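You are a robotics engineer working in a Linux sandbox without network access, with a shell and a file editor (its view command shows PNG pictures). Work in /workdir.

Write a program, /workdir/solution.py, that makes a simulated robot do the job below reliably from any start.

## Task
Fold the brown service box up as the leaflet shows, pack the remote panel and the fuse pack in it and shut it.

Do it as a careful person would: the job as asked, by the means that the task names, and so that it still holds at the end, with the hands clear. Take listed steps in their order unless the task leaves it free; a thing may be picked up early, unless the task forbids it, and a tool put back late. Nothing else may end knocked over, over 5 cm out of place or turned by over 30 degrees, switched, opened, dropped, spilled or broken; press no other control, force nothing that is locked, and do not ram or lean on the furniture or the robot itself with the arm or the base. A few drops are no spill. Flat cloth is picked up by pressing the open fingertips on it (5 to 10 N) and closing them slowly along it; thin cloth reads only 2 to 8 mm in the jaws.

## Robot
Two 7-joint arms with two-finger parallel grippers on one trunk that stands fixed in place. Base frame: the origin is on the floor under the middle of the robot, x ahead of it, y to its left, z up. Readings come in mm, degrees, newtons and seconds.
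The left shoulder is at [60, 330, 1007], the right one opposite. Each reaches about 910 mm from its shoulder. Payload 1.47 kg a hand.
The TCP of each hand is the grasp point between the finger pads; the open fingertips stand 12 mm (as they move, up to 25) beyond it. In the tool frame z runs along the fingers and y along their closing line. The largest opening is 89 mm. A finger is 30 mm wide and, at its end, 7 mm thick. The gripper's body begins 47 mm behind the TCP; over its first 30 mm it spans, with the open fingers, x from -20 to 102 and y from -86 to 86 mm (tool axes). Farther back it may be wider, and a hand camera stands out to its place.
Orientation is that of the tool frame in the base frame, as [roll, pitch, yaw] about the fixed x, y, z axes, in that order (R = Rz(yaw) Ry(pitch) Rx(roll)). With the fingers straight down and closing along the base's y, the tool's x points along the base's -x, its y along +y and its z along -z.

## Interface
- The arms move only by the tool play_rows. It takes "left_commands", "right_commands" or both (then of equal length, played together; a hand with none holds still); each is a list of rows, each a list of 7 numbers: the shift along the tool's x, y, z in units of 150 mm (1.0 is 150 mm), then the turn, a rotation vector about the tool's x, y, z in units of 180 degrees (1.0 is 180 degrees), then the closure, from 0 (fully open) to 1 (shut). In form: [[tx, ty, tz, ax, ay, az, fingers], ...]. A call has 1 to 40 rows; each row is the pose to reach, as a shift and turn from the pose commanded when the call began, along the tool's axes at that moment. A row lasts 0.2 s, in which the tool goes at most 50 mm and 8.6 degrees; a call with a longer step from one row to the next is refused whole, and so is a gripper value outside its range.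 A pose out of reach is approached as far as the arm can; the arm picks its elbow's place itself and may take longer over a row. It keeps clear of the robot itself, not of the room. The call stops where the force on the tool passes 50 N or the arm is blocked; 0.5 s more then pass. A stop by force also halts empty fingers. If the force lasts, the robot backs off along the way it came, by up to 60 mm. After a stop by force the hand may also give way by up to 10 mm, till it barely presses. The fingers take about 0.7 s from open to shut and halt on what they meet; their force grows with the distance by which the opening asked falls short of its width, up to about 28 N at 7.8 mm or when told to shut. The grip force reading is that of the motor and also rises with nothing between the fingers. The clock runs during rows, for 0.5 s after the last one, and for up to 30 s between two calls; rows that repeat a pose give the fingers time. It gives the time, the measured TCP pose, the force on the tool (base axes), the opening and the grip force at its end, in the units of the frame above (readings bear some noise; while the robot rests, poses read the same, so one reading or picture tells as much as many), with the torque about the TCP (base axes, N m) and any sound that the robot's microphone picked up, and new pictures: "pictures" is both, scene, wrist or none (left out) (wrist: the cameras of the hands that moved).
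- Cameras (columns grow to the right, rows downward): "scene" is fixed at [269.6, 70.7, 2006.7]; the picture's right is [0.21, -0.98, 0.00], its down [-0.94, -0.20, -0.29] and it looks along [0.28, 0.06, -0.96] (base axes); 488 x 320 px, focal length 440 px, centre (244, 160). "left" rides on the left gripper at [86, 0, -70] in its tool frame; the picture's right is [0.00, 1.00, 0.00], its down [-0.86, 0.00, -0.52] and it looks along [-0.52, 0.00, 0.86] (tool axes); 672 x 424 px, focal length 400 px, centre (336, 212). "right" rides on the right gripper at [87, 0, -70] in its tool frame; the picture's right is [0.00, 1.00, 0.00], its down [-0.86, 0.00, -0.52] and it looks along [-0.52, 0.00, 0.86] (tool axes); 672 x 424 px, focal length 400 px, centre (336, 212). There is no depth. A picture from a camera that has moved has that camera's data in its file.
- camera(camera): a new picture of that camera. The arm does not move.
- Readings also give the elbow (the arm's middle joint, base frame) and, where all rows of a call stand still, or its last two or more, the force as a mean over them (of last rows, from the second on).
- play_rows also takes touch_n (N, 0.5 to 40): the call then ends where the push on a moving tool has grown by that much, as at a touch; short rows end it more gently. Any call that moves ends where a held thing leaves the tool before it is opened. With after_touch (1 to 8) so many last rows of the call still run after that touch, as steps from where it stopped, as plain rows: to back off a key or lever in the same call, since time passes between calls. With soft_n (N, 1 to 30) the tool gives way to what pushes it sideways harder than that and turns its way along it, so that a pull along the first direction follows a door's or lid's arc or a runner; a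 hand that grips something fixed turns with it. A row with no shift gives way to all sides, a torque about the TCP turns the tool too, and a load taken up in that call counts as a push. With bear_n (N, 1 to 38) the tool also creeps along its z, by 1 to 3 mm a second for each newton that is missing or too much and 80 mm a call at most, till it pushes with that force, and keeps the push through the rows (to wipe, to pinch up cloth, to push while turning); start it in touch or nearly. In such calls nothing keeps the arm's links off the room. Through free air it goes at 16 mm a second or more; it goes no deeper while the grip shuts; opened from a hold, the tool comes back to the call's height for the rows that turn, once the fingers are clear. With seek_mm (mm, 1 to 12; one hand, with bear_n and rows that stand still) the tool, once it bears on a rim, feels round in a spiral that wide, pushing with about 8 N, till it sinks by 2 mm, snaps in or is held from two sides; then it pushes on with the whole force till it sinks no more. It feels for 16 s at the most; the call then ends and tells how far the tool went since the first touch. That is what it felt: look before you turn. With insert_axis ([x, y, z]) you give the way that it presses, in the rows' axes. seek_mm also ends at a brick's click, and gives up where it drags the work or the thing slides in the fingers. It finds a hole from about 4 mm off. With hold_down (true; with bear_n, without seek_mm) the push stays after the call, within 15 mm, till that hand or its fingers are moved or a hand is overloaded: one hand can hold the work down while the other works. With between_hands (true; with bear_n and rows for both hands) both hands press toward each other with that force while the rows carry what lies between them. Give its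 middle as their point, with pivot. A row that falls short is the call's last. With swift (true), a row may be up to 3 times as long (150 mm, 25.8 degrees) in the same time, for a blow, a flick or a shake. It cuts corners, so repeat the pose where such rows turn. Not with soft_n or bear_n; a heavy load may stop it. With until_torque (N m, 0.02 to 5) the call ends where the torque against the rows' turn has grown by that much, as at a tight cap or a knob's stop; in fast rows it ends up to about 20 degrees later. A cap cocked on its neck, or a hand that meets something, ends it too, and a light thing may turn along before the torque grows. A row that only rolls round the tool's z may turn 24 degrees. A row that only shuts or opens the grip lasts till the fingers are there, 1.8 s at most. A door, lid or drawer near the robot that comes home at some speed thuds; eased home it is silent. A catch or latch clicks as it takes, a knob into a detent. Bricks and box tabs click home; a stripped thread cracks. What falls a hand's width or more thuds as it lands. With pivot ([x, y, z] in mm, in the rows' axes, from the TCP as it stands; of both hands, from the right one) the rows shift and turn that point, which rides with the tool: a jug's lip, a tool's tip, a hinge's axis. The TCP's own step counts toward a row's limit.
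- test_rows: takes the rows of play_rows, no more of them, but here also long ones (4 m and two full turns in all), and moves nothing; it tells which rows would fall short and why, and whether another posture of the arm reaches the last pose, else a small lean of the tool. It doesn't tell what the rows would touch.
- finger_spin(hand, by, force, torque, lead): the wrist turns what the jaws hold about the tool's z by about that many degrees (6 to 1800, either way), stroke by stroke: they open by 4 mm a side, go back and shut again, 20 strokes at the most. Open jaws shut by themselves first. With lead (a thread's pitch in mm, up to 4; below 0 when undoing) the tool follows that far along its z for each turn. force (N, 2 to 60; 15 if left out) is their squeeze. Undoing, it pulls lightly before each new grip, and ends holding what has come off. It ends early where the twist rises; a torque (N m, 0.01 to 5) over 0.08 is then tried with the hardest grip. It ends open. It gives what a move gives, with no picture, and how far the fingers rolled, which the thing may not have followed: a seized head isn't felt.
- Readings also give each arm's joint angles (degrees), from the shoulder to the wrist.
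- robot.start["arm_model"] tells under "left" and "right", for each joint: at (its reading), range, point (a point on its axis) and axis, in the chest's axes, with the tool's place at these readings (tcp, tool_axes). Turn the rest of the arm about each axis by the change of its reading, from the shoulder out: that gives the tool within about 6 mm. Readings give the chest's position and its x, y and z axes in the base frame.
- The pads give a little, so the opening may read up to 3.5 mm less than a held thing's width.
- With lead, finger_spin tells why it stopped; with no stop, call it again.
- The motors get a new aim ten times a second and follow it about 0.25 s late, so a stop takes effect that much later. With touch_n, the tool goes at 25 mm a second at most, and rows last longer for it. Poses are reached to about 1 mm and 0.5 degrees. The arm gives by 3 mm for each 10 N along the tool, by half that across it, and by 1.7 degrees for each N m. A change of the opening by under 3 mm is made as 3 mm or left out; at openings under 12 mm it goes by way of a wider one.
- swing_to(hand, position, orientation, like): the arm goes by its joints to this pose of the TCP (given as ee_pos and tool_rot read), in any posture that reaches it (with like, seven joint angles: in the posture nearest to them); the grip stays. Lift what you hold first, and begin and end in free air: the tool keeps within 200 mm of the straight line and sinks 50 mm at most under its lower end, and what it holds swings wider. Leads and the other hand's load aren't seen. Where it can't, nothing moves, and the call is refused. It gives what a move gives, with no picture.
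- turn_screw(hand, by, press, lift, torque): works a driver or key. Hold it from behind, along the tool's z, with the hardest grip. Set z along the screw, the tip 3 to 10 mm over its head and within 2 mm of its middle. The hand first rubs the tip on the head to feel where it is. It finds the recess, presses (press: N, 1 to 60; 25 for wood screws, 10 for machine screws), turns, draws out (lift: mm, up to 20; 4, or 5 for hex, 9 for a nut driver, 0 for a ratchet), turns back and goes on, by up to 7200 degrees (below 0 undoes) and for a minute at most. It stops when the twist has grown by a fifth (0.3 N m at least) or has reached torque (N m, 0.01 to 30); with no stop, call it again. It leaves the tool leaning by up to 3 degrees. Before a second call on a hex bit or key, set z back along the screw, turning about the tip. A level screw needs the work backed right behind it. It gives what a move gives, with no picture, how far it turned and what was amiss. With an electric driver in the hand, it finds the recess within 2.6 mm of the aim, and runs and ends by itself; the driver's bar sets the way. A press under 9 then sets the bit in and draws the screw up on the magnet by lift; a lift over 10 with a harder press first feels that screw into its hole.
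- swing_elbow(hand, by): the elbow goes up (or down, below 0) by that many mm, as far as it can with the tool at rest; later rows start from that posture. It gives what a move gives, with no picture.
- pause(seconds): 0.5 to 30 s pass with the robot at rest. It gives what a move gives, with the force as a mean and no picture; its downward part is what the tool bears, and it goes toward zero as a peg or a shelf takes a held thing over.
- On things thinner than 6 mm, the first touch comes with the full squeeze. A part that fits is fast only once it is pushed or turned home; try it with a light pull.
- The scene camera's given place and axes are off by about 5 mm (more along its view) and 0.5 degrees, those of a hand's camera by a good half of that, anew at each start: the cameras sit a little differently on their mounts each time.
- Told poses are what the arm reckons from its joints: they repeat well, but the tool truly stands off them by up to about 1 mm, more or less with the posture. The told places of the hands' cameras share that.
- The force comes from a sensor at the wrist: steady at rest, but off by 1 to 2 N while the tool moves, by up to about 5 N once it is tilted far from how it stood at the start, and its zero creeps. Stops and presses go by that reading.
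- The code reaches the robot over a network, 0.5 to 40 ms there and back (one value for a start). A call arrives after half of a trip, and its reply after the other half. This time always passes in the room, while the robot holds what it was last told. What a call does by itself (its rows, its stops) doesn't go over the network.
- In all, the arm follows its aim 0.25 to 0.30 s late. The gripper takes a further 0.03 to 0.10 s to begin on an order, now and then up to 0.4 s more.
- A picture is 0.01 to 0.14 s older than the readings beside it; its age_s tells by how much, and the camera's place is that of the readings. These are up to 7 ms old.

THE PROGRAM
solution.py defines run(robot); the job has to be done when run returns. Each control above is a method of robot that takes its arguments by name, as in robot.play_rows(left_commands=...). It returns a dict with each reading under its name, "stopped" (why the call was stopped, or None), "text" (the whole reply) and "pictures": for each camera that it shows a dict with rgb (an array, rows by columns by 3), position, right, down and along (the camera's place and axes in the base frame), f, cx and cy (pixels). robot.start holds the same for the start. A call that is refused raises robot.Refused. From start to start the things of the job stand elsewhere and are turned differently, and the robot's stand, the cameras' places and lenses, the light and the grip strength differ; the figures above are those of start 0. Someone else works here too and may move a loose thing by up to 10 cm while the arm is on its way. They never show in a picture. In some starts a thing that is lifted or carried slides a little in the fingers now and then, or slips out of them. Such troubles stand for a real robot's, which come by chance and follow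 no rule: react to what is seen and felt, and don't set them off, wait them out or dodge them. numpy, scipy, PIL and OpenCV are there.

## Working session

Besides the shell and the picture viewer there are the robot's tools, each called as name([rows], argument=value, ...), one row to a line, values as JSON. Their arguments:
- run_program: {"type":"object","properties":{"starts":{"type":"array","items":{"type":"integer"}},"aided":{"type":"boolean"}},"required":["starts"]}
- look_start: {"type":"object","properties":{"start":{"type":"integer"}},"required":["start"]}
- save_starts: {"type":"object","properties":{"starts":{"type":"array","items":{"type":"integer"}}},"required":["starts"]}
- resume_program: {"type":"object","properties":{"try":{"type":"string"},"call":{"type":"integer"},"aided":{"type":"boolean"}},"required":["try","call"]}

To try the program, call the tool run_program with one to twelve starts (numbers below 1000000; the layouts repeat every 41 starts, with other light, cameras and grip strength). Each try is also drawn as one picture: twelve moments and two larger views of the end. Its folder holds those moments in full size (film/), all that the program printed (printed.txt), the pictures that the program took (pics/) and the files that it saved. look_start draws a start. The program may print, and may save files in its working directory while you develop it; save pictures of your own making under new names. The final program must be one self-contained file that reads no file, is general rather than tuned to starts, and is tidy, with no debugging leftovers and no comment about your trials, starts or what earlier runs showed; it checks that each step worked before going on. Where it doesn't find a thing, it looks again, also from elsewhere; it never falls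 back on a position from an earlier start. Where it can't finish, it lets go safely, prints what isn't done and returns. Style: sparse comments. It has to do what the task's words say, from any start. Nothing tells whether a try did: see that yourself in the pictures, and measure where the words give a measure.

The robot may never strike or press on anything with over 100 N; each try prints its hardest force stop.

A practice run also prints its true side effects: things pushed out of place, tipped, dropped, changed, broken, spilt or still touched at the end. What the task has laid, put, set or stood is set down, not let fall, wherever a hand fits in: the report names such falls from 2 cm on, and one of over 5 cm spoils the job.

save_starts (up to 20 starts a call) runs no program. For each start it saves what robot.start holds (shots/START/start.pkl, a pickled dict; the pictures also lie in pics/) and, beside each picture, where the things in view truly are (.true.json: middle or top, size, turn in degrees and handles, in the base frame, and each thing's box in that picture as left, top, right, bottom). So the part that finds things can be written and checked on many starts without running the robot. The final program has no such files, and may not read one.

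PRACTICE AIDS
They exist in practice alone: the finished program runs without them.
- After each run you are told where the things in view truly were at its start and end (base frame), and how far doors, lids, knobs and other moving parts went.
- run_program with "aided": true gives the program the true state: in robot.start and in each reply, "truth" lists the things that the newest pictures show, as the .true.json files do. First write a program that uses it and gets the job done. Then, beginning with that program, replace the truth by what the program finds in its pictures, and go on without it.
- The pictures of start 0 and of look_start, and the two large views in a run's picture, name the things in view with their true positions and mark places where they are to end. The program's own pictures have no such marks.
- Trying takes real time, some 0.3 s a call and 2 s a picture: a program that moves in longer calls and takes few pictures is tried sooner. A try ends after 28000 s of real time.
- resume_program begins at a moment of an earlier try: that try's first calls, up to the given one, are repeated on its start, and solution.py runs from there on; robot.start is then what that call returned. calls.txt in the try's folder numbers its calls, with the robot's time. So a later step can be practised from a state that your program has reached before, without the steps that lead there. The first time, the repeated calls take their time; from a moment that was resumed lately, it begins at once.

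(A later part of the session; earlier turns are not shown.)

View /tmp/m0.png

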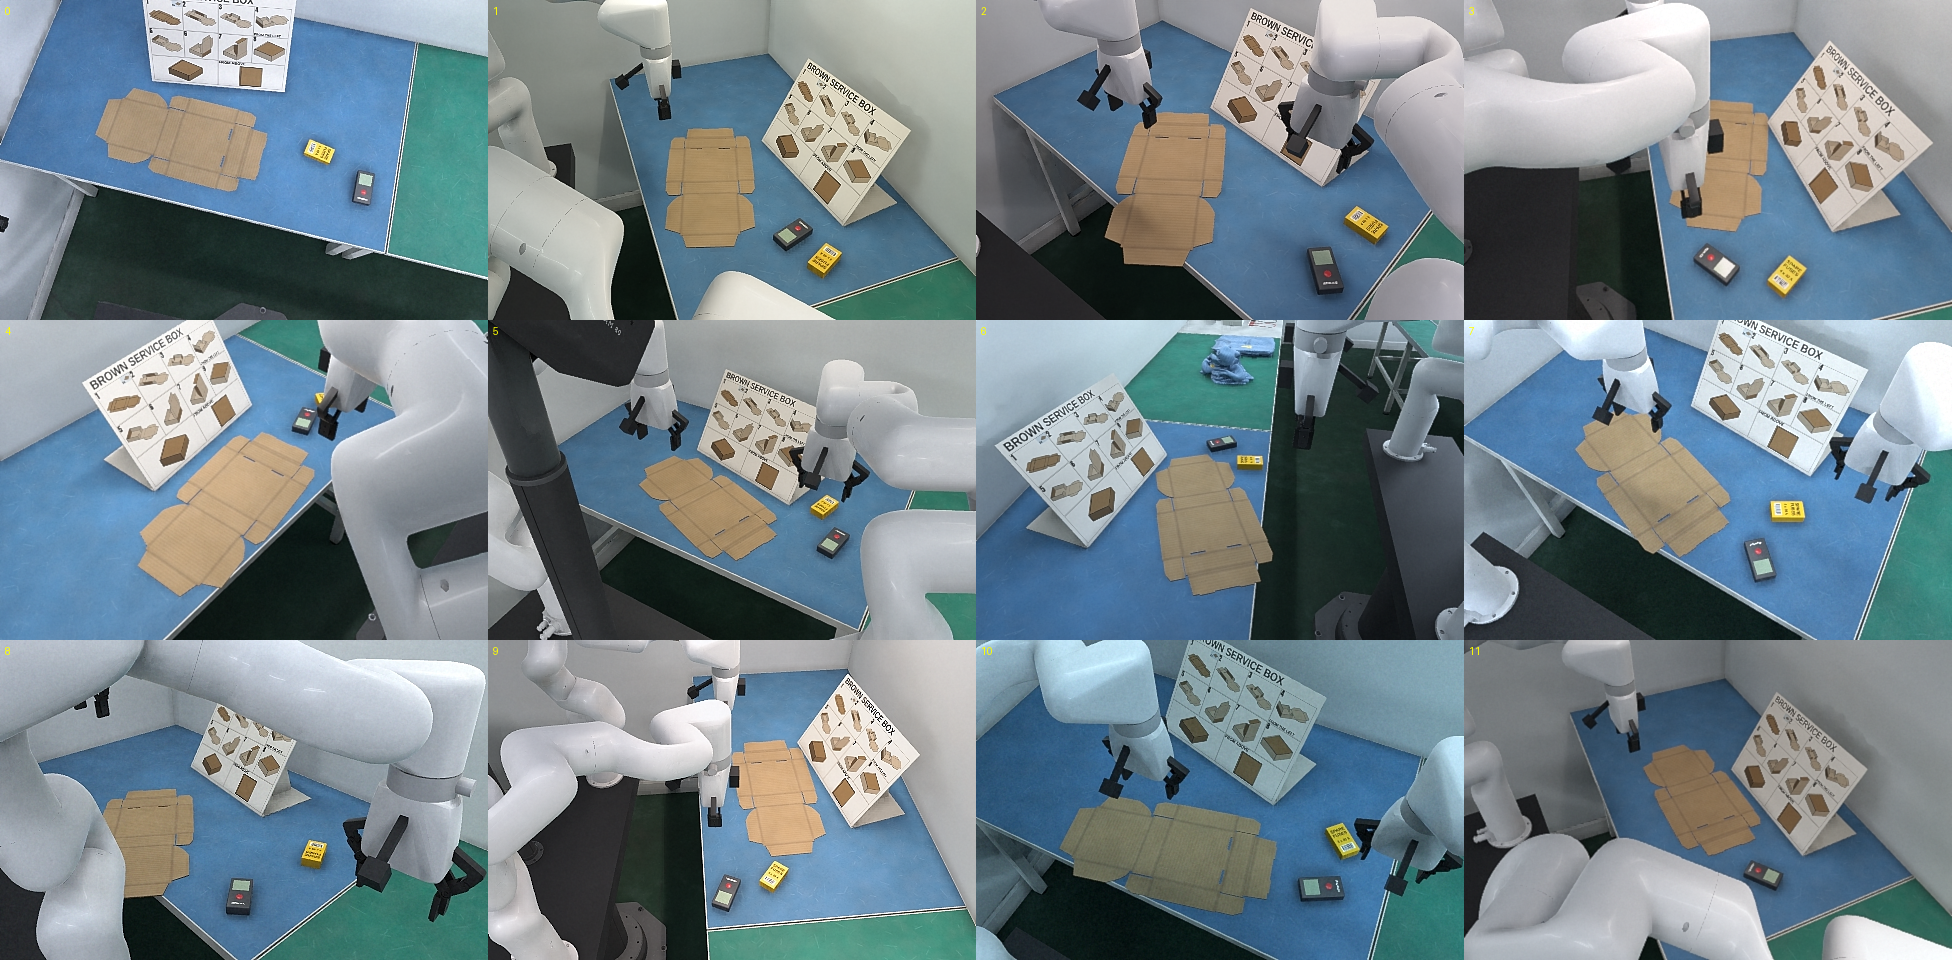

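View /tmp/m12.png

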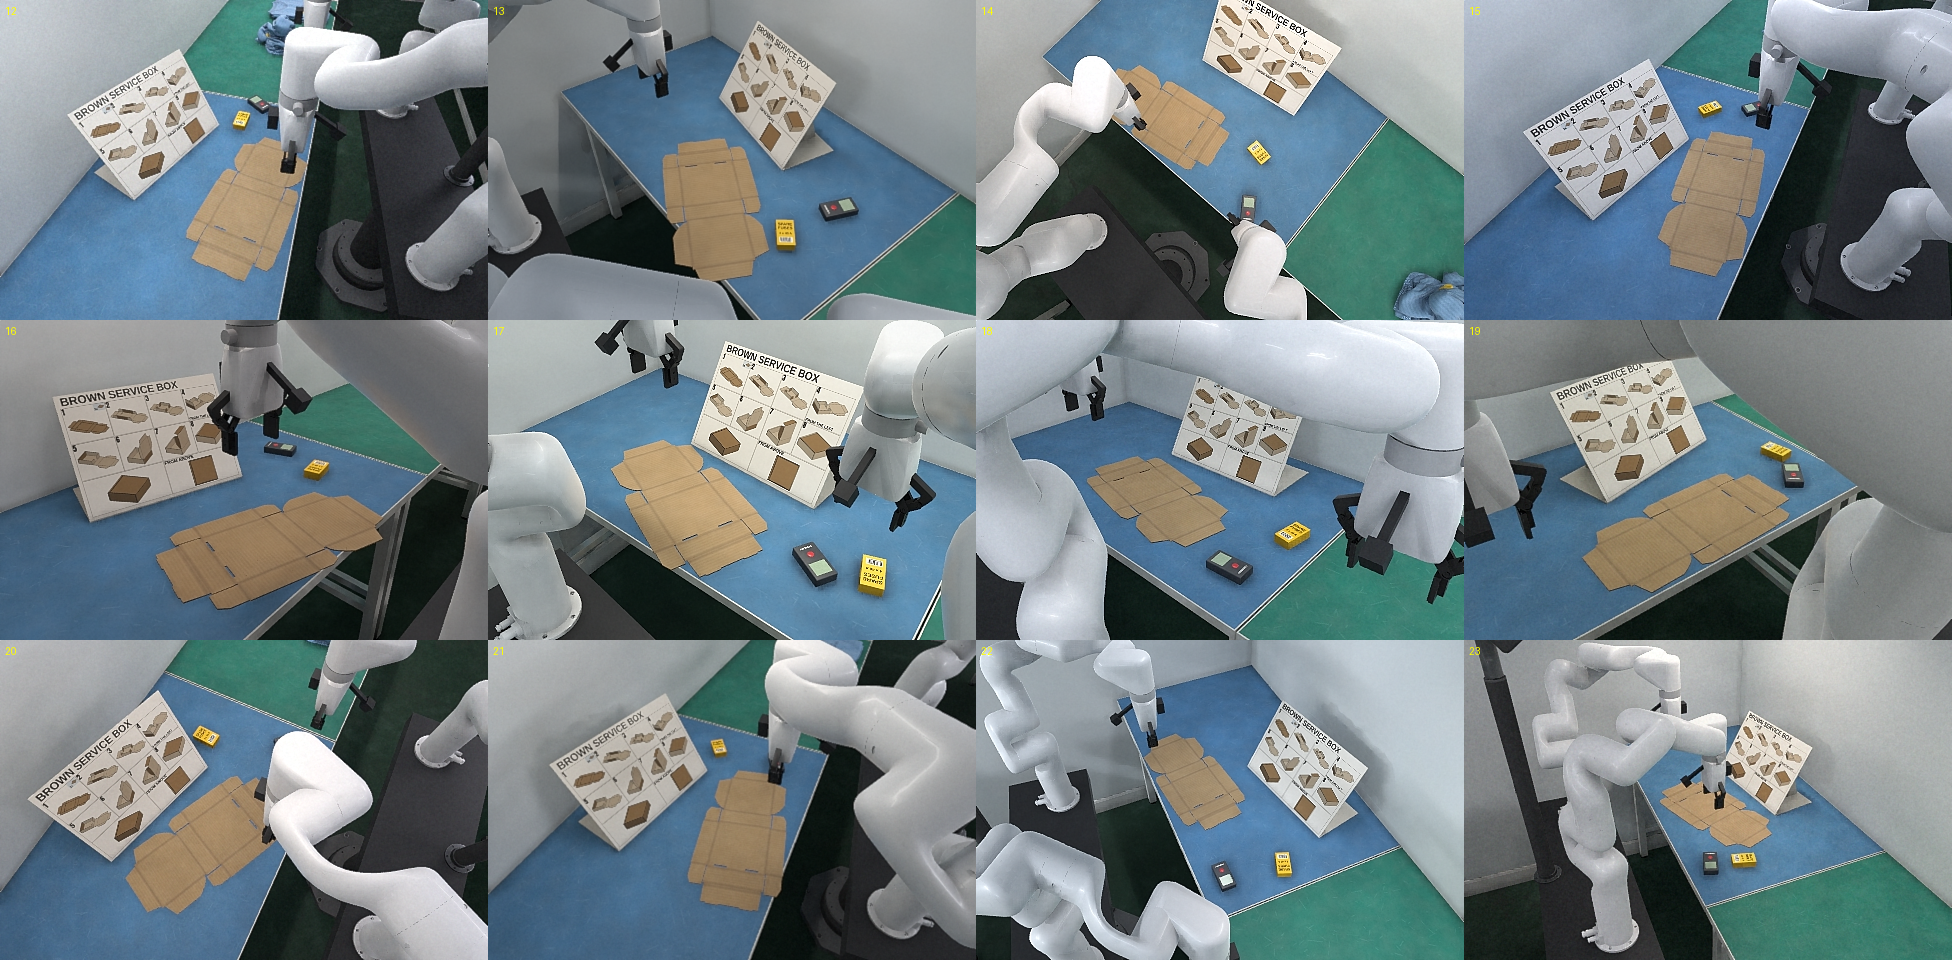

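View /tmp/m24.png

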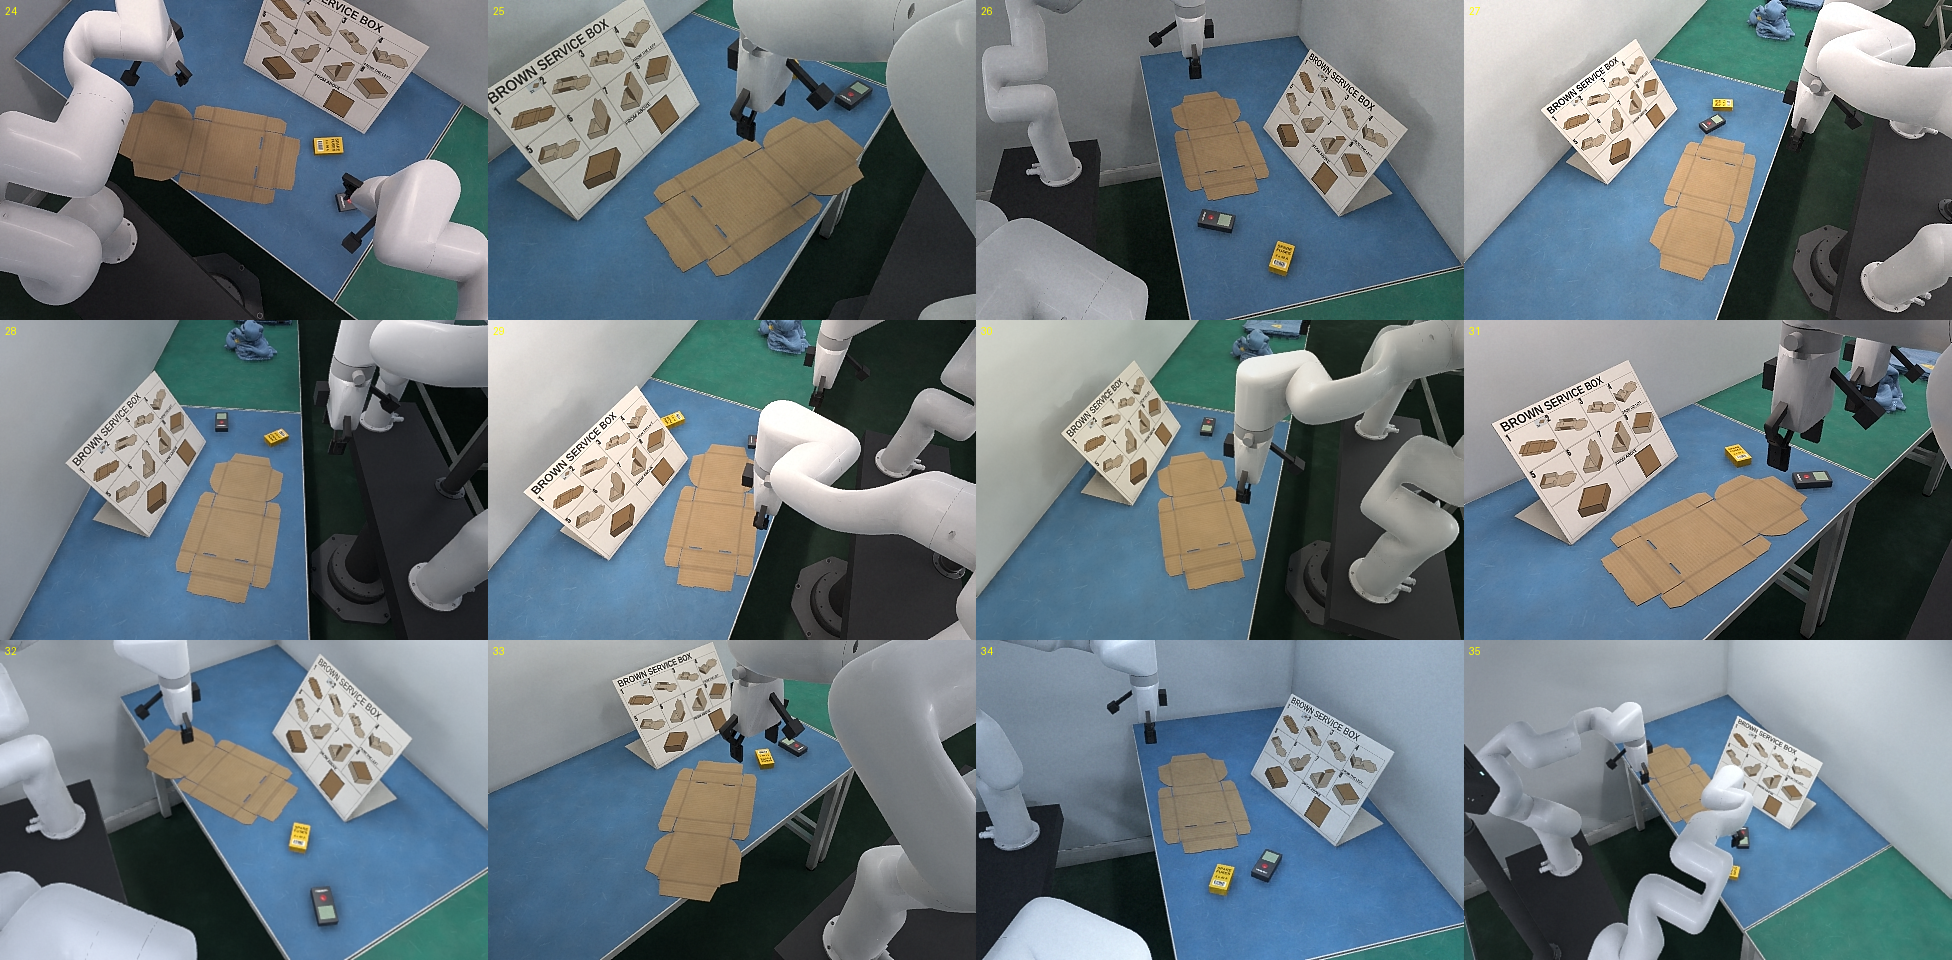

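```bash
cd /workdir; cat > solution.py <<'EOF'
import numpy as np
from scipy.spatial.transform import Rotation as Rot
def rpy(R): return list(Rot.from_matrix(R).as_euler('xyz',degrees=True))
def look(robot,hand,campos,target,up):
    al=np.array(target,float)-campos; al/=np.linalg.norm(al)
    dn=-np.array(up,float); dn-=al*(al@dn); dn/=np.linalg.norm(dn)
    rt=np.cross(dn,al)
    C=np.array([rt,dn,al]).T
    Ct=np.array([[0,1,0],[-.856,0,-.517],[-.517,0,.856]]).T
    R=C@Ct.T
    p=np.array(campos)-R@np.array([86,0,-70])
    try:
        r=robot.swing_to(hand=hand,position=list(map(float,p)),orientation=rpy(R))
        print(r['text'])
    except robot.Refused as e:
        print('refused',e); return
    r=robot.camera(camera=hand)
    print(r['text'])
def run(robot):
    print(robot.start.get('truth'))
    look(robot,'left',np.array([620,270,1050.]),[980,270,880],[0,0,-1])
    look(robot,'left',np.array([760,360,1060.]),[1000,360,930],[0,0,-1])
    look(robot,'left',np.array([760,180,1060.]),[1000,180,930],[0,0,-1])
    look(robot,'left',np.array([600,360,1200.]),[640,360,740],[-1,0,0])
    look(robot,'left',np.array([620,200,1000.]),[660,200,740],[-1,0,0])
    look(robot,'left',np.array([620,500,1000.]),[660,500,740],[-1,0,0])
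EOF
```

```text
(no output)
```

run_program(starts=[0], aided=true)

```text
start 0: the program ran to its end; ended at 3 s after 7 calls; force stops 0; side effects: none; picture: runs/004_start0/film.png
truly, at the start (base frame, mm): brown service box middle [672.0, 291.0, 741.0], turned -3.0 degrees; remote panel middle [628.0, -204.0, 751.0], turned -92.0 degrees; brown service box inside top [672.0, 293.0, 743.0], turned -3.0 degrees; fuse pack middle [709.0, -59.0, 752.0], turned 168.0 degrees
truly, at the end (base frame, mm): brown service box middle [672.0, 291.0, 741.0], turned -3.0 degrees; remote panel middle [628.0, -204.0, 751.0], turned -92.0 degrees; fuse pack middle [709.0, -59.0, 752.0], turned 168.0 degrees; brown service box right side middle [778.0, 286.0, 741.0], turned to -0.0 degrees (shut 90.0, open 0.0); box leaflet middle [957.0, 297.0, 873.0], turned -83.0 degrees; brown service box right front ear middle [773.0, 178.0, 741.0], turned to -0.0 degrees (shut 90.0, open 0.0); brown service box front wall middle [667.0, 185.0, 741.0], turned to -0.0 degrees (shut 90.0, open 0.0); brown service box wall top middle [666.0, 157.0, 741.0], turned to -0.0 degrees (shut 90.0, open 0.0); brown service box inner wall middle [664.0, 129.0, 741.0], turned to 0.0 degrees (shut 90.0, open 0.0); brown service box left side middle [566.0, 296.0, 741.0], turned to -0.0 degrees (shut 90.0, open 0.0); brown service box left front ear middle [561.0, 189.0, 741.0], turned to -0.0 degrees (shut 90.0, open 0.0); brown service box left back ear middle [572.0, 402.0, 741.0], turned to 0.0 degrees (shut 90.0, open 0.0); brown service box right lid wing middle [779.0, 496.0, 741.0], turned to 0.0 degrees (shut 90.0, open 0.0); brown service box lid middle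 [683.0, 498.0, 741.0], turned to 0.0 degrees (shut 90.0, open 0.0); brown service box left lid wing middle [587.0, 506.0, 741.0], turned to 0.0 degrees (shut 90.0, open 0.0); brown service box lid flap middle [688.0, 594.0, 741.0], turned to 0.0 degrees (shut 90.0, open 0.0)
truly, parts that move: brown service box right side turns from 90 (shut) to 0 (open) degrees: -0 at the start, -0 to -0 on the way, -0 at the end; brown service box right front ear turns from 90 (shut) to 0 (open) degrees: -0 at the start, -0 to -0 on the way, -0 at the end; brown service box front wall turns from 90 (shut) to 0 (open) degrees: -0 at the start, -0 to -0 on the way, -0 at the end; brown service box wall top turns from 90 (shut) to 0 (open) degrees: -0 at the start, -0 to -0 on the way, -0 at the end; brown service box right back ear turns from 90 (shut) to 0 (open) degrees: 0 at the start, 0 to 0 on the way, 0 at the end; brown service box back wall turns from 90 (shut) to 0 (open) degrees: -0 at the start, -0 to -0 on the way, -0 at the end; brown service box inner wall turns from 90 (shut) to 0 (open) degrees: 0 at the start, 0 to 0 on the way, 0 at the end; brown service box left side turns from 90 (shut) to 0 (open) degrees: -0 at the start, -0 to -0 on the way, -0 at the end
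[{'name': 'brown service box', 'centre': [672.0, 291.0, 741.0], 'size': [163.0, 163.0, 3.0], 'yaw': -3.0, 'tilt': 0, 'foot_top_z': [740.0, 743.0]}, {'name': 'remote panel', 'centre': [628.0, -204.0, 751.0], 'size': [50.0, 96.0, 22.0], 'yaw': -92.0, 'tilt': 0, 'foot_top_z': [740.0, 762.0]}, {'name': 'brown service box inside', 'top': [672.0, 293.0, 743.0], 'size': [136.0, 126.0], 'yaw': -3.0}, {'name': 'fuse pack', 'centre': [709.0, -59.0, 752.0], 'size': [46.0, 80.0, 24.0], 'yaw': 168.0, 'tilt': 0, 'foot_top_z': [740.0, 764.0]}]
time_s: 3.1
left_ee_pos: [730.6, 270.0, 1038.7]
left_tool_rot: [179.8, 33.3, -180.0]
left_force: [0.1, -0.3, 0.7]
left_ft_torque: [0.03, 0.08, 0.03]
left_grip_width: 88.9
left_grip_force: 0.0
left_joint angles: [-119.8, -32.3, 113.0, 96.0, 41.8, 40.7, 160.6]
left_elbow: [189.1, 203.0, 1243.9]
right_ee_pos: [397.8, -545.5, 1081.5]
right_tool_rot: [179.9, 0.1, -180.0]
right_force: [-0.3, -0.1, -0.2]
right_ft_torque: [0.02, -0.05, 0.0]
right_grip_width: 88.9
right_grip_force: 0.0
right_joint angles: [-35.1, -15.1, 2.1, 113.8, 0.7, 81.3, 146.9]
right_elbow: [40.1, -313.9, 1304.1]
chest position: [-0.1, 0.1, 1006.9]
chest axes: [[1.0, -0.0001, 0.0], [0.0001, 1.0, 0.0], [0.0, 0.0, 1.0]]
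taken
refused it found no way there; nothing moved
refused it found no way there; nothing moved
refused it found no way there; nothing moved
refused it found no way there; nothing moved
refused it found no way there; nothing moved
```

```bash
cd /workdir; ls -R runs/004_start0 | head -40; cat runs/004_start0/calls.txt | cut -c1-300
```

```text
runs/004_start0:
calls.txt
film
film.png
pics
printed.txt
solution.py

runs/004_start0/film:
00_0s.png
01_0s.png
02_0s.png
03_0s.png
04_0s.png
05_0s.png
06_3s.png
07_3s.png
08_3s.png
09_3s.png
10_3s.png
11_3s.png

runs/004_start0/pics:
000_left.json
000_left.png
000_right.json
000_right.png
000_scene.json
000_scene.png
002_left.json
002_left.png
1 3.1 s swing_to
2 3.1 s camera
```

View /workdir/runs/004_start0/pics/002_left.png

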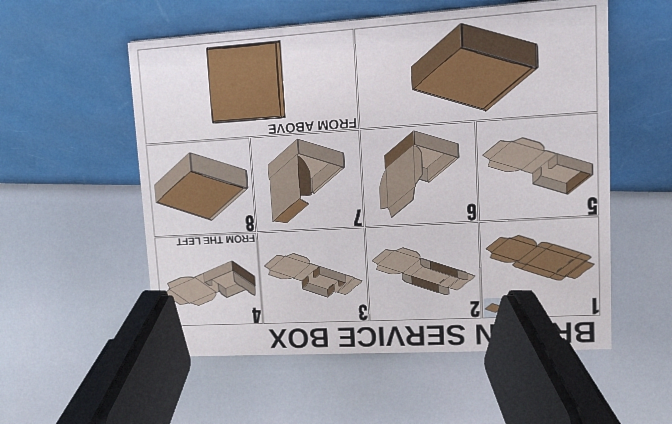

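View /workdir/runs/004_start0/film.png

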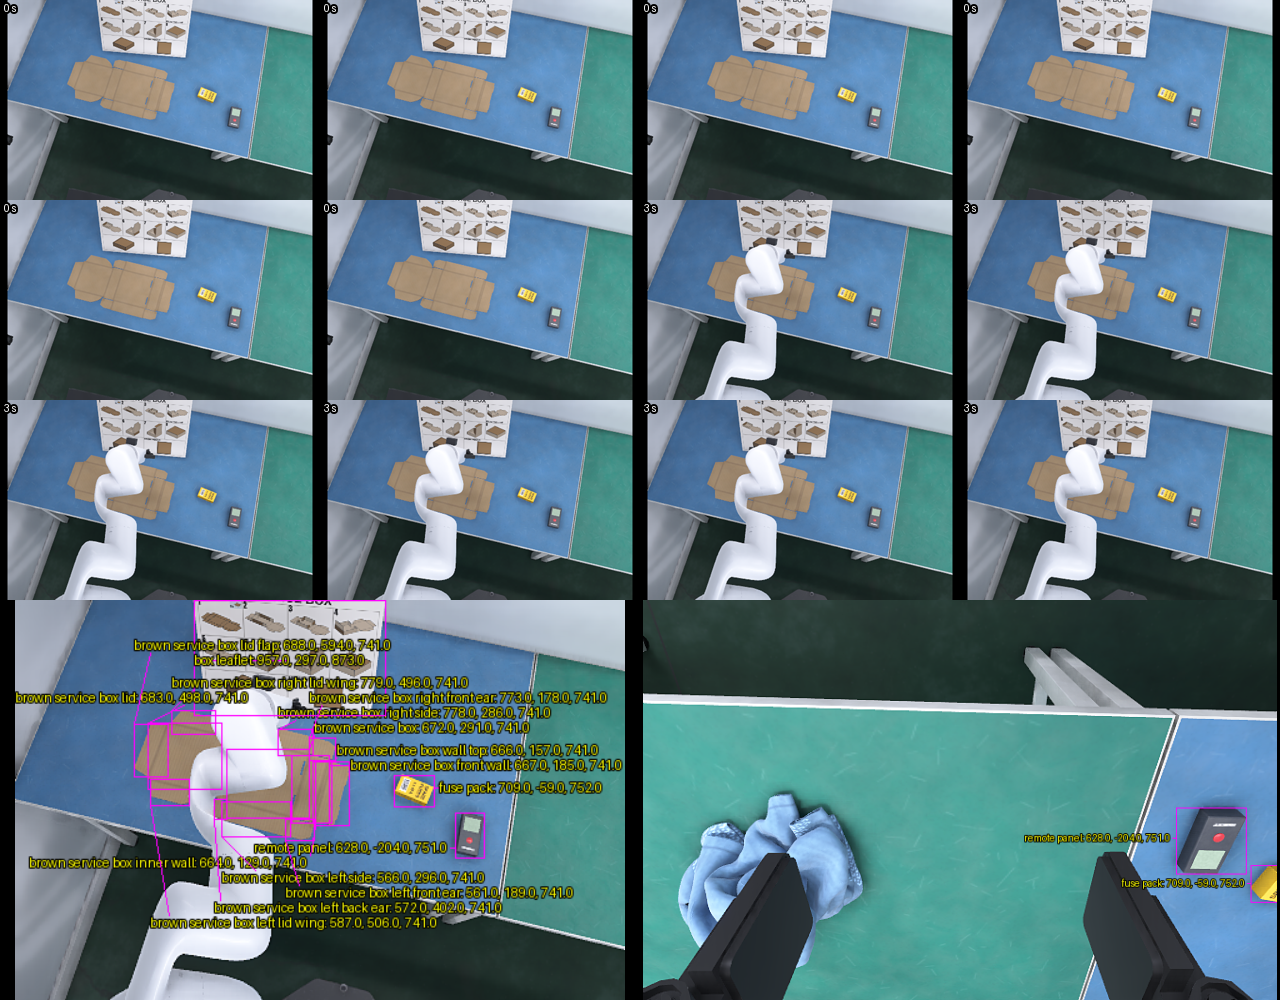

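```bash
cd /workdir; cat > solution.py <<'EOF'
import numpy as np
from scipy.spatial.transform import Rotation as Rot
def rpy(R): return list(Rot.from_matrix(R).as_euler('xyz',degrees=True))
S={}
def pose(h):
    r=S['r']; return np.array(r[h+'_ee_pos']),Rot.from_euler('xyz',r[h+'_tool_rot'],degrees=True).as_matrix()
def goto(robot,h,p,R,g=0):
    p0,R0=pose(h)
    d=R0.T@(p-p0); rv=Rot.from_matrix(R0.T@R).as_rotvec()
    n=int(max(np.linalg.norm(d)/45,np.degrees(np.linalg.norm(rv))/8))+1
    rows=[list(d/150*k/n)+list(rv/np.pi*k/n)+[g] for k in range(1,n+1)]
    S['r']=robot.play_rows(**{h+'_commands':rows})
    print(S['r']['stopped'],p,S['r'][h+'_ee_pos'],S['r'][h+'_tool_rot'],S['r'][h+'_joint angles'])
def look(robot,hand,campos,target,up):
    al=np.array(target,float)-campos; al/=np.linalg.norm(al)
    dn=-np.array(up,float); dn-=al*(al@dn); dn/=np.linalg.norm(dn)
    rt=np.cross(dn,al)
    C=np.array([rt,dn,al]).T
    Ct=np.array([[0,1,0],[-.856,0,-.517],[-.517,0,.856]]).T
    R=C@Ct.T
    p=np.array(campos)-R@np.array([86,0,-70])
    goto(robot,hand,p,R)
    r=robot.camera(camera=hand)
    print(r.get('truth'))
def run(robot):
    S['r']=robot.start
    look(robot,'left',np.array([620,270,1050.]),[980,270,880],[0,0,-1])
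    look(robot,'left',np.array([760,360,1030.]),[980,390,890],[0,0,-1])
    look(robot,'left',np.array([760,180,1030.]),[980,210,890],[0,0,-1])
    look(robot,'left',np.array([560,360,1130.]),[700,360,740],[-1,0,0])
    look(robot,'left',np.array([600,230,1000.]),[700,230,740],[-1,0,0])
    look(robot,'left',np.array([600,480,1000.]),[700,480,740],[-1,0,0])
    look(robot,'left',np.array([600,170,900.]),[680,170,740],[-1,0,0])
EOF
```

```text
(no output)
```

run_program(starts=[0], aided=true)

```text
start 0: the program ran to its end; ended at 17 s after 14 calls; force stops 0; side effects: none; picture: runs/005_start0/film.png
truly, at the start (base frame, mm): brown service box middle [672.0, 291.0, 741.0], turned -3.0 degrees; remote panel middle [628.0, -204.0, 751.0], turned -92.0 degrees; brown service box inside top [672.0, 293.0, 743.0], turned -3.0 degrees; fuse pack middle [709.0, -59.0, 752.0], turned 168.0 degrees
truly, at the end (base frame, mm): brown service box middle [672.0, 291.0, 741.0], turned -3.0 degrees; remote panel middle [628.0, -204.0, 751.0], turned -92.0 degrees; brown service box inside top [672.0, 293.0, 743.0], turned -3.0 degrees; fuse pack middle [709.0, -59.0, 752.0], turned 168.0 degrees; brown service box front wall middle [667.0, 185.0, 741.0], turned to -0.0 degrees (shut 90.0, open 0.0); brown service box wall top middle [666.0, 157.0, 741.0], turned to -0.0 degrees (shut 90.0, open 0.0); brown service box inner wall middle [664.0, 129.0, 741.0], turned to 0.0 degrees (shut 90.0, open 0.0); brown service box right front ear middle [773.0, 178.0, 741.0], turned to -0.0 degrees (shut 90.0, open 0.0); brown service box left front ear middle [561.0, 189.0, 741.0], turned to -0.0 degrees (shut 90.0, open 0.0); brown service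 box right side middle [778.0, 286.0, 741.0], turned to -0.0 degrees (shut 90.0, open 0.0); brown service box left side middle [566.0, 296.0, 741.0], turned to -0.0 degrees (shut 90.0, open 0.0); brown service box back wall middle [678.0, 397.0, 741.0], turned to -0.0 degrees (shut 90.0, open 0.0); brown service box right back ear middle [784.0, 391.0, 741.0], turned to 0.0 degrees (shut 90.0, open 0.0); brown service box left back ear middle [572.0, 402.0, 741.0], turned to 0.0 degrees (shut 90.0, open 0.0); box leaflet middle [957.0, 297.0, 873.0], turned -83.0 degrees; brown service box lid middle [683.0, 498.0, 741.0], turned to 0.0 degrees (shut 90.0, open 0.0)
truly, parts that move: brown service box right side turns from 90 (shut) to 0 (open) degrees: -0 at the start, -0 to -0 on the way, -0 at the end; brown service box right front ear turns from 90 (shut) to 0 (open) degrees: -0 at the start, -0 to -0 on the way, -0 at the end; brown service box front wall turns from 90 (shut) to 0 (open) degrees: -0 at the start, -0 to -0 on the way, -0 at the end; brown service box wall top turns from 90 (shut) to 0 (open) degrees: -0 at the start, -0 to -0 on the way, -0 at the end; brown service box right back ear turns from 90 (shut) to 0 (open) degrees: 0 at the start, 0 to 0 on the way, 0 at the end; brown service box back wall turns from 90 (shut) to 0 (open) degrees: -0 at the start, -0 to -0 on the way, -0 at the end; brown service box inner wall turns from 90 (shut) to 0 (open) degrees: 0 at the start, 0 to 0 on the way, 0 at the end; brown service box left side turns from 90 (shut) to 0 (open) degrees: -0 at the start, -0 to -0 on the way, -0 at the end
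.0, 80.0, 24.0], 'yaw': 168.0, 'tilt': 0, 'foot_top_z': [740.0, 764.0]}, {'name': 'brown service box front wall', 'centre': [667.0, 185.0, 741.0], 'moves': 'turns', 'axis': [-1.0, 0.05, 0.0], 'pivot': [668.0, 209.0, 741.0], 'now': -0.0, 'shut_open': [90.0, 0.0]}, {'name': 'brown service box wall top', 'centre': [666.0, 157.0, 741.0], 'moves': 'turns', 'axis': [-1.0, 0.05, 0.0], 'pivot': [666.0, 160.0, 741.0], 'now': -0.0, 'shut_open': [90.0, 0.0]}, {'name': 'brown service box inner wall', 'centre': [664.0, 129.0, 741.0], 'handles': [[663.0, 113.0, 741.0]], 'moves': 'turns', 'axis': [-1.0, 0.05, 0.0], 'pivot': [665.0, 154.0, 741.0], 'now': 0.0, 'shut_open': [90.0, 0.0]}, {'name': 'brown service box right front ear', 'centre': [773.0, 178.0, 741.0], 'handles': [[767.0, 156.0, 741.0]], 'moves': 'turns', 'axis': [-1.0, 0.05, 0.0], 'pivot': [775.0, 207.0, 741.0], 'now': -0.0, 'shut_open': [90.0, 0.0]}, {'name': 'brown service box left front ear', 'centre': [561.0, 189.0, 741.0], 'handles': [[570.0, 166.0, 741.0]], 'moves': 'turns', 'axis': [-1.0, 0.05, 0.0], 'pivot': [562.0, 218.0, 741.0], 'now': -0.0, 'shut_open': [90.0, 0.0]}, {'name': 'brown service box right side', 'centre': [778.0, 286.0, 741.0], 'moves': 'turns', 'axis': [-0.05, -1.0, 0.0], 'pivot': [754.0, 287.0, 741.0], 'now': -0.0, 'shut_open': [90.0, 0.0]}, {'name': 'brown service box left side', 'centre': [566.0, 296.0, 741.0], 'moves': 'turns', 'axis': [0.05, 1.0, 0.0], 'pivot': [591.0, 295.0, 741.0], 'now': -0.0, 'shut_open': [90.0, 0.0]}, {'name': 'brown service box back wall', 'centre': [678.0, 397.0, 741.0], 'moves': 'turns', 'axis': [1.0, -0.05, 0.0], 'pivot': [676.0, 372.0, 741.0], 'now': -0.0, 'shut_open': [90.0, 0.0]}, {'name': 'brown service box right back ear', 'centre': [784.0, 391.0, 741.0], 'handles':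 [[780.0, 412.0, 741.0]], 'moves': 'turns', 'axis': [1.0, -0.05, 0.0], 'pivot': [783.0, 364.0, 741.0], 'now': 0.0, 'shut_open': [90.0, 0.0]}, {'name': 'brown service box left back ear', 'centre': [572.0, 402.0, 741.0], 'handles': [[583.0, 422.0, 741.0]], 'moves': 'turns', 'axis': [1.0, -0.05, 0.0], 'pivot': [570.0, 374.0, 741.0], 'now': 0.0, 'shut_open': [90.0, 0.0]}, {'name': 'box leaflet', 'centre': [957.0, 297.0, 873.0], 'size': [420.0, 193.0, 265.0], 'yaw': -83.0, 'tilt': 0, 'foot_top_z': [740.0, 1005.0]}, {'name': 'brown service box lid', 'centre': [683.0, 498.0, 741.0], 'moves': 'turns', 'axis': [1.0, -0.05, 0.0], 'pivot': [679.0, 421.0, 741.0], 'now': 0.0, 'shut_open': [90.0, 0.0]}]
```

```bash
cd /workdir; grep -v "^\[{" runs/005_start0/printed.txt | cut -c1-250; python3 -c "
from PIL import Image
d='runs/005_start0/pics/'
M=Image.new('RGB',(672*3,int(424*1.5)*2))
for i,n in enumerate(['004','006','008','014']):
    M.paste(Image.open(d+n+'_left.png').rotate(180).resize((1008,636),Image.LANCZOS),(1008*(i%2),636*(i//2)))
M.save('/tmp/a.png')
"
```

```text
None [ 730.36842023  270.         1039.27063768] [730.6, 271.0, 1040.5] [-179.8, 33.6, -179.9] [-114.1, -49.0, 94.7, 93.8, 65.4, 53.9, 150.0]
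None [ 867.26442045  374.62696642 1005.98535116] [859.3, 366.7, 1007.9] [179.6, 27.2, -172.8] [-171.3, -69.7, 110.9, 21.8, 65.2, 74.3, 175.2]
None [ 867.26442045  194.62696642 1005.98535116] [859.8, 332.9, 1006.9] [-179.8, 27.2, -172.6] [-166.5, -70.2, 105.3, 24.8, 69.9, 74.6, 176.4]
None [ 630.49215046  360.         1044.40114415] [630.0, 363.3, 1043.7] [-179.8, -11.3, -179.9] [-148.9, -57.2, 92.3, 53.9, 56.0, 117.1, 151.5]
None [672.40234691 230.         916.01066996] [672.4, 230.5, 916.3] [179.9, -10.4, -179.9] [-138.5, -68.1, 97.6, 57.5, 64.6, 105.6, 164.0]
None [672.40234691 480.         916.01066996] [673.1, 479.4, 915.0] [-179.9, -9.9, 179.7] [-162.5, -69.0, 98.4, 53.6, 62.3, 104.0, 143.1]
None [680.15588158 170.         823.37531697] [680.0, 169.8, 823.7] [179.7, -4.8, -179.8] [-128.0, -74.9, 100.5, 68.2, 70.6, 90.8, 166.0]Traceback (most recent call last):
  File "<string>", line 6, in <module>
    M.paste(Image.open(d+n+'_left.png').rotate(180).resize((1008,636),Image.LANCZOS),(1008*(i%2),636*(i//2)))
            ~~~~~~~~~~^^^^^^^^^^^^^^^^^
    fp = builtins.open(filename, "rb")
FileNotFoundError: [Errno 2] No such file or directory: 'runs/005_start0/pics/004_left.png'
```

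View /tmp/a.png

```text
The path /tmp/a.png does not exist. Please provide a valid path.
```

```bash
cd /workdir; ls runs/005_start0/pics; python3 -c "
from PIL import Image
import glob
f=sorted(glob.glob('runs/005_start0/pics/*left.png'))[1:]
M=Image.new('RGB',(672*3,int(424*1.5)*2))
for i,n in enumerate([f[0],f[1],f[3],f[6]]):
    M.paste(Image.open(n).rotate(180).resize((1008,636),Image.LANCZOS),(1008*(i%2),636*(i//2)))
M.save('/tmp/a.png')
"
```

```text
000_left.json
000_left.png
000_right.json
000_right.png
000_scene.json
000_scene.png
003_left.json
003_left.png
005_left.json
005_left.png
007_left.json
007_left.png
010_left.json
010_left.png
012_left.json
012_left.png
014_left.json
014_left.png
017_left.json
017_left.png
```

View /tmp/a.png

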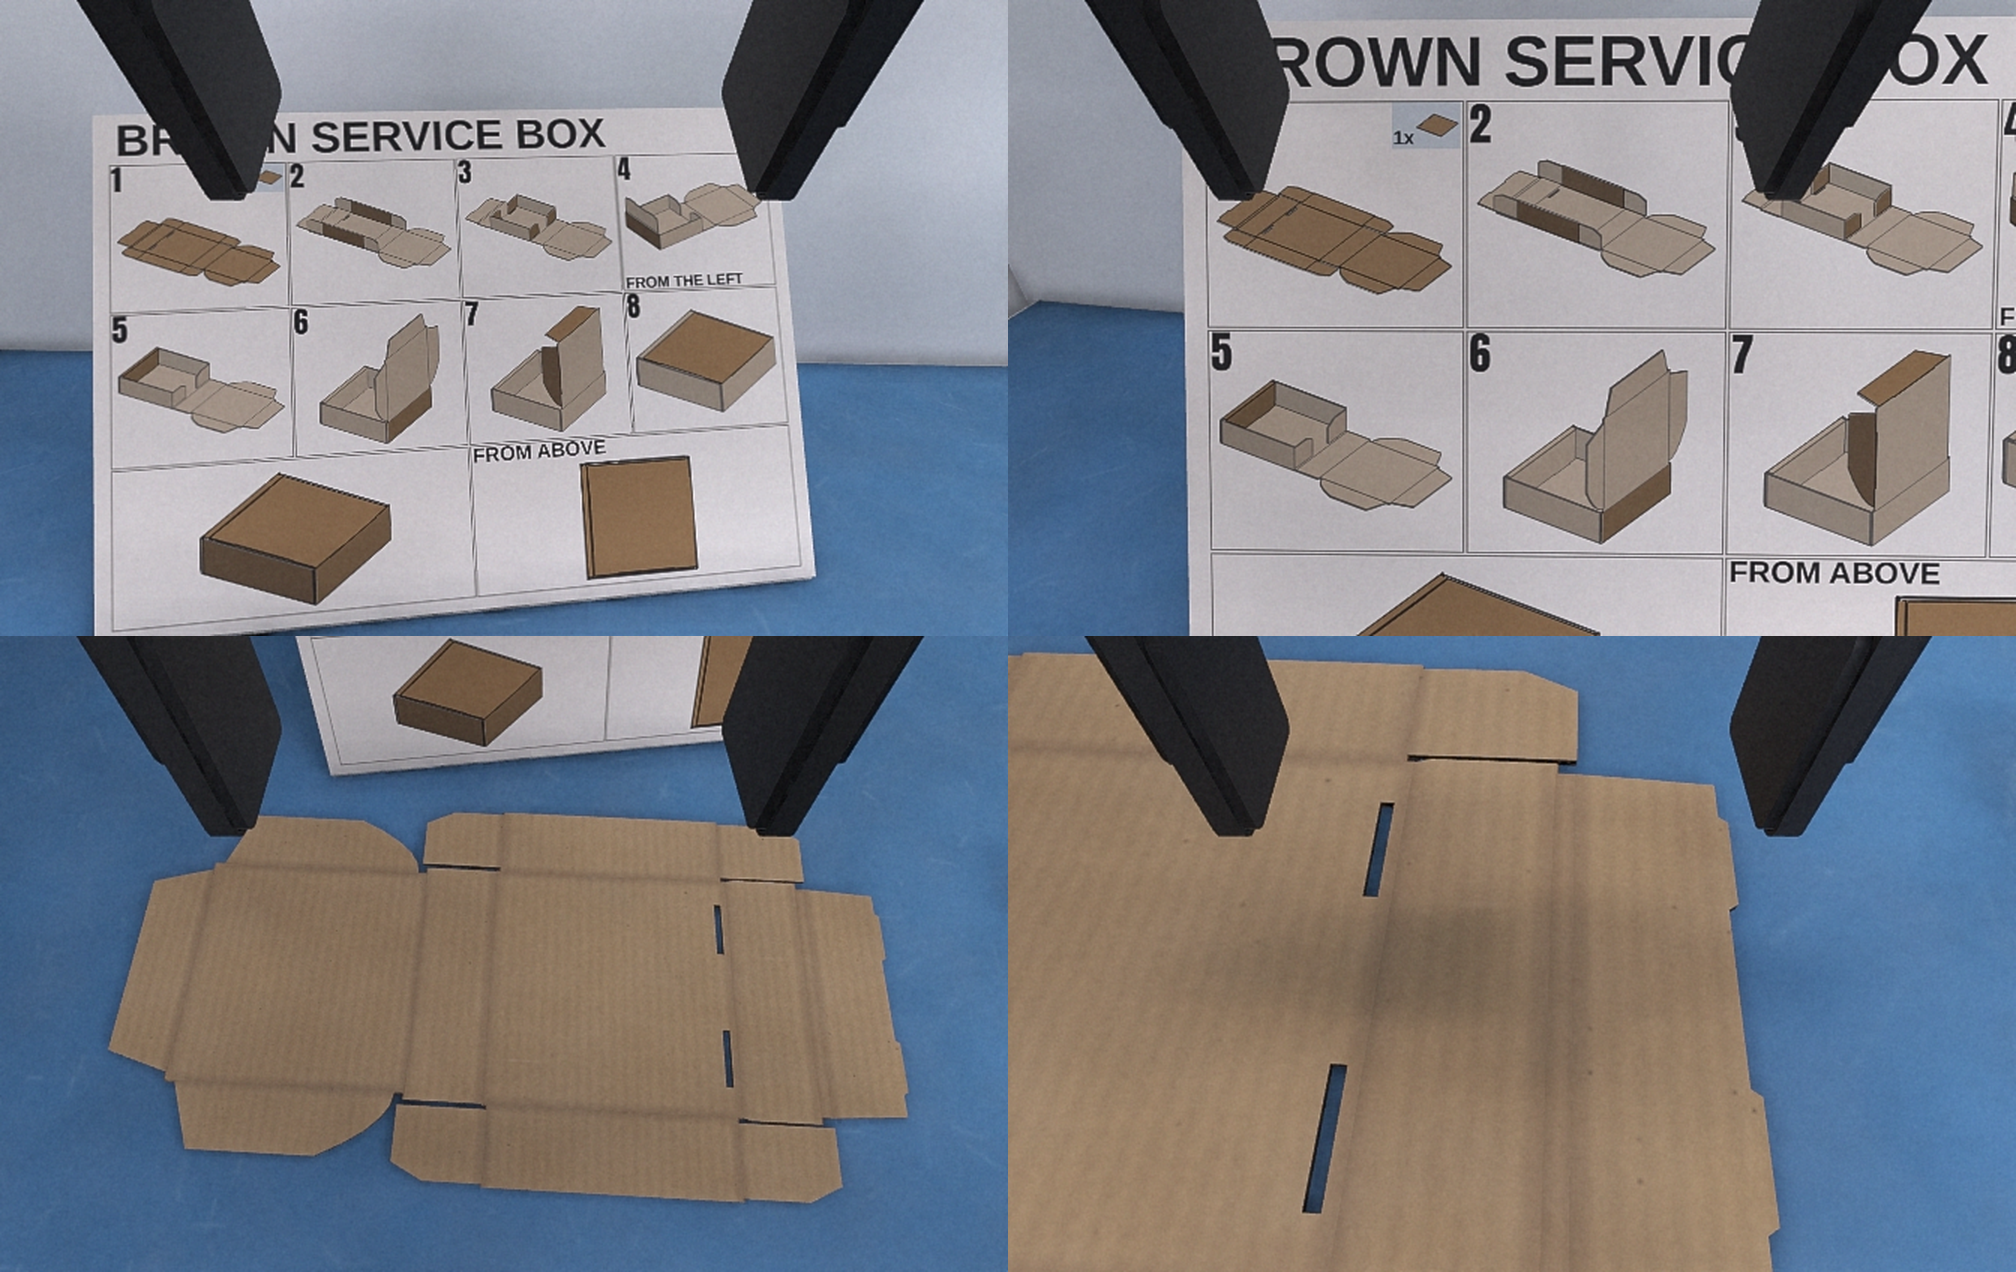

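```bash
cd /workdir; mkdir -p tools; cat > tools/rect.py <<'EOF'
import numpy as np, json, cv2
def loadpic(base):
    c=json.load(open(base+'.json')); c={k:(np.array(v) if isinstance(v,list) else v) for k,v in c.items()}
    c['rgb']=cv2.imread(base+'.png')[:,:,::-1].copy(); return c
def proj(c,P):
    d=P-c['position']; z=d@c['along']
    return c['cx']+c['f']*(d@c['right'])/z, c['cy']+c['f']*(d@c['down'])/z
def rect(c,o,yaw,xr,yr,s,z=743):
    a=np.radians(yaw); X=np.array([np.cos(a),np.sin(a),0]); Y=np.array([-np.sin(a),np.cos(a),0])
    ys=np.arange(yr[0],yr[1],1/s); xs=np.arange(xr[0],xr[1],1/s)
    P=np.array([o[0],o[1],z])+xs[:,None,None]*X+ys[None,:,None]*Y
    u,v=proj(c,P)
    return cv2.remap(c['rgb'],(u-.5).astype('f4'),(v-.5).astype('f4'),cv2.INTER_CUBIC)
EOF
python3 -c "
import sys; sys.path.insert(0,'tools')
from rect import *
d='runs/005_start0/pics/'
s=3.5
A=rect(loadpic(d+'012_left'),(672,291),-3,(-145,145),(-205,355),s)
B=rect(loadpic(d+'014_left'),(672,291),-3,(-145,145),(-205,355),s)
k=int((205+60)*s); A[:,k:]=B[:,k:]
A=A.copy()
for y in range(-200,355,20):
    u=int((y+205)*s); cv2.line(A,(u,0),(u,12),(255,255,255),1); cv2.putText(A,str(y),(u-12,26),0,.4,(255,255,0))
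    for x in range(-140,145,20): cv2.circle(A,(u,int((x+145)*s)),1,(255,0,0),-1)
for x in range(-140,145,20): cv2.putText(A,str(x),(0,int((x+145)*s)+4),0,.4,(255,255,0))
cv2.imwrite('/tmp/a.png',A[:,:,::-1])
"; python3 - <<'EOF'
import json,glob,numpy as np
acc={}
for f in glob.glob('/workdir/shots/*/pics/*.true.json'):
    t=json.load(open(f))['things']; b=[x for x in t if x['name']=='brown service box']
    if not b: continue
    b=b[0]
    ax=[x for x in t if x['name'].endswith('right side')]
    ce={x['name'][18:]:np.array(x['centre']) for x in t if 'centre' in x}
    a=np.radians(b['yaw'])
    if 'lid' in ce and 'inner wall' in ce:
        v=ce['lid']-ce['inner wall']; a=np.arctan2(-v[0],v[1])
    else: continue
    R=np.array([[np.cos(a),np.sin(a),0],[-np.sin(a),np.cos(a),0],[0,0,1]])
    for x in t:
        if 'pivot' in x:
            acc.setdefault(x['name'][18:],[]).append(np.r_[R@(np.array(x['centre'])-b['centre']),R@(np.array(x['pivot'])-b['centre']),R@np.array(x['axis']),R@(np.array(x.get('handles',[b['centre']])[0])-b['centre']),x['now']])
np.set_printoptions(precision=1,suppress=True,linewidth=200)
for k,v in sorted(acc.items()): print(k.ljust(16),len(v),np.mean(v,0), np.std(v,0).max().round(1))
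EOF
```

```text
back wall        93 [ -0.1 106.2   0.   -0.2  81.4   0.    1.    0.    0.    0.    0.    0.    0. ] 0.4
front wall       90 [  -0.1 -106.4    0.     0.   -81.7    0.    -1.    -0.     0.     0.     0.     0.     0. ] 0.4
inner wall       93 [  -0.1 -161.8    0.     0.  -137.5    0.    -1.    -0.     0.     0.1 -177.8    0.     0. ] 0.5
left back ear    84 [-106.   105.6    0.  -106.7   78.     0.     1.     0.     0.   -96.1  126.6    0.     0. ] 0.5
left front ear   72 [-106.1 -107.6    0.  -106.7  -78.4    0.    -1.     0.     0.   -96.  -130.3    0.     0. ] 0.5
left lid wing    72 [ -95.9  210.4    0.   -77.   207.4    0.     0.     1.     0.  -110.   221.6    0.     0. ] 0.5
left side        84 [-106.2   -0.1    0.   -81.5   -0.2    0.    -0.     1.     0.     0.     0.     0.     0. ] 0.6
lid              93 [ -0.1 207.2   0.   -0.1 130.5   0.    1.    0.    0.    0.    0.    0.    0. ] 0.5
lid flap         39 [ -0.2 303.6   0.   -0.3 283.4   0.    1.    0.    0.   -0.3 316.6   0.    0. ] 0.5
right back ear   84 [105.9 105.7   0.  106.8  78.1   0.    1.    0.    0.  101.7 126.6   0.    0. ] 0.5
right front ear  72 [ 106.1 -107.5    0.   106.8  -78.2    0.    -1.    -0.     0.   101.8 -130.3    0.     0. ] 0.6
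right lid wing   54 [ 95.7 210.5   0.   76.8 207.3   0.    0.   -1.    0.  109.8 221.7   0.    0. ] 0.6
right side       84 [106.2   0.    0.   81.5  -0.1   0.    0.   -1.    0.    0.    0.    0.    0. ] 0.5
wall top         93 [   0.1 -134.3    0.    -0.  -130.6    0.    -1.    -0.     0.     0.     0.     0.     0. ] 0.5
```

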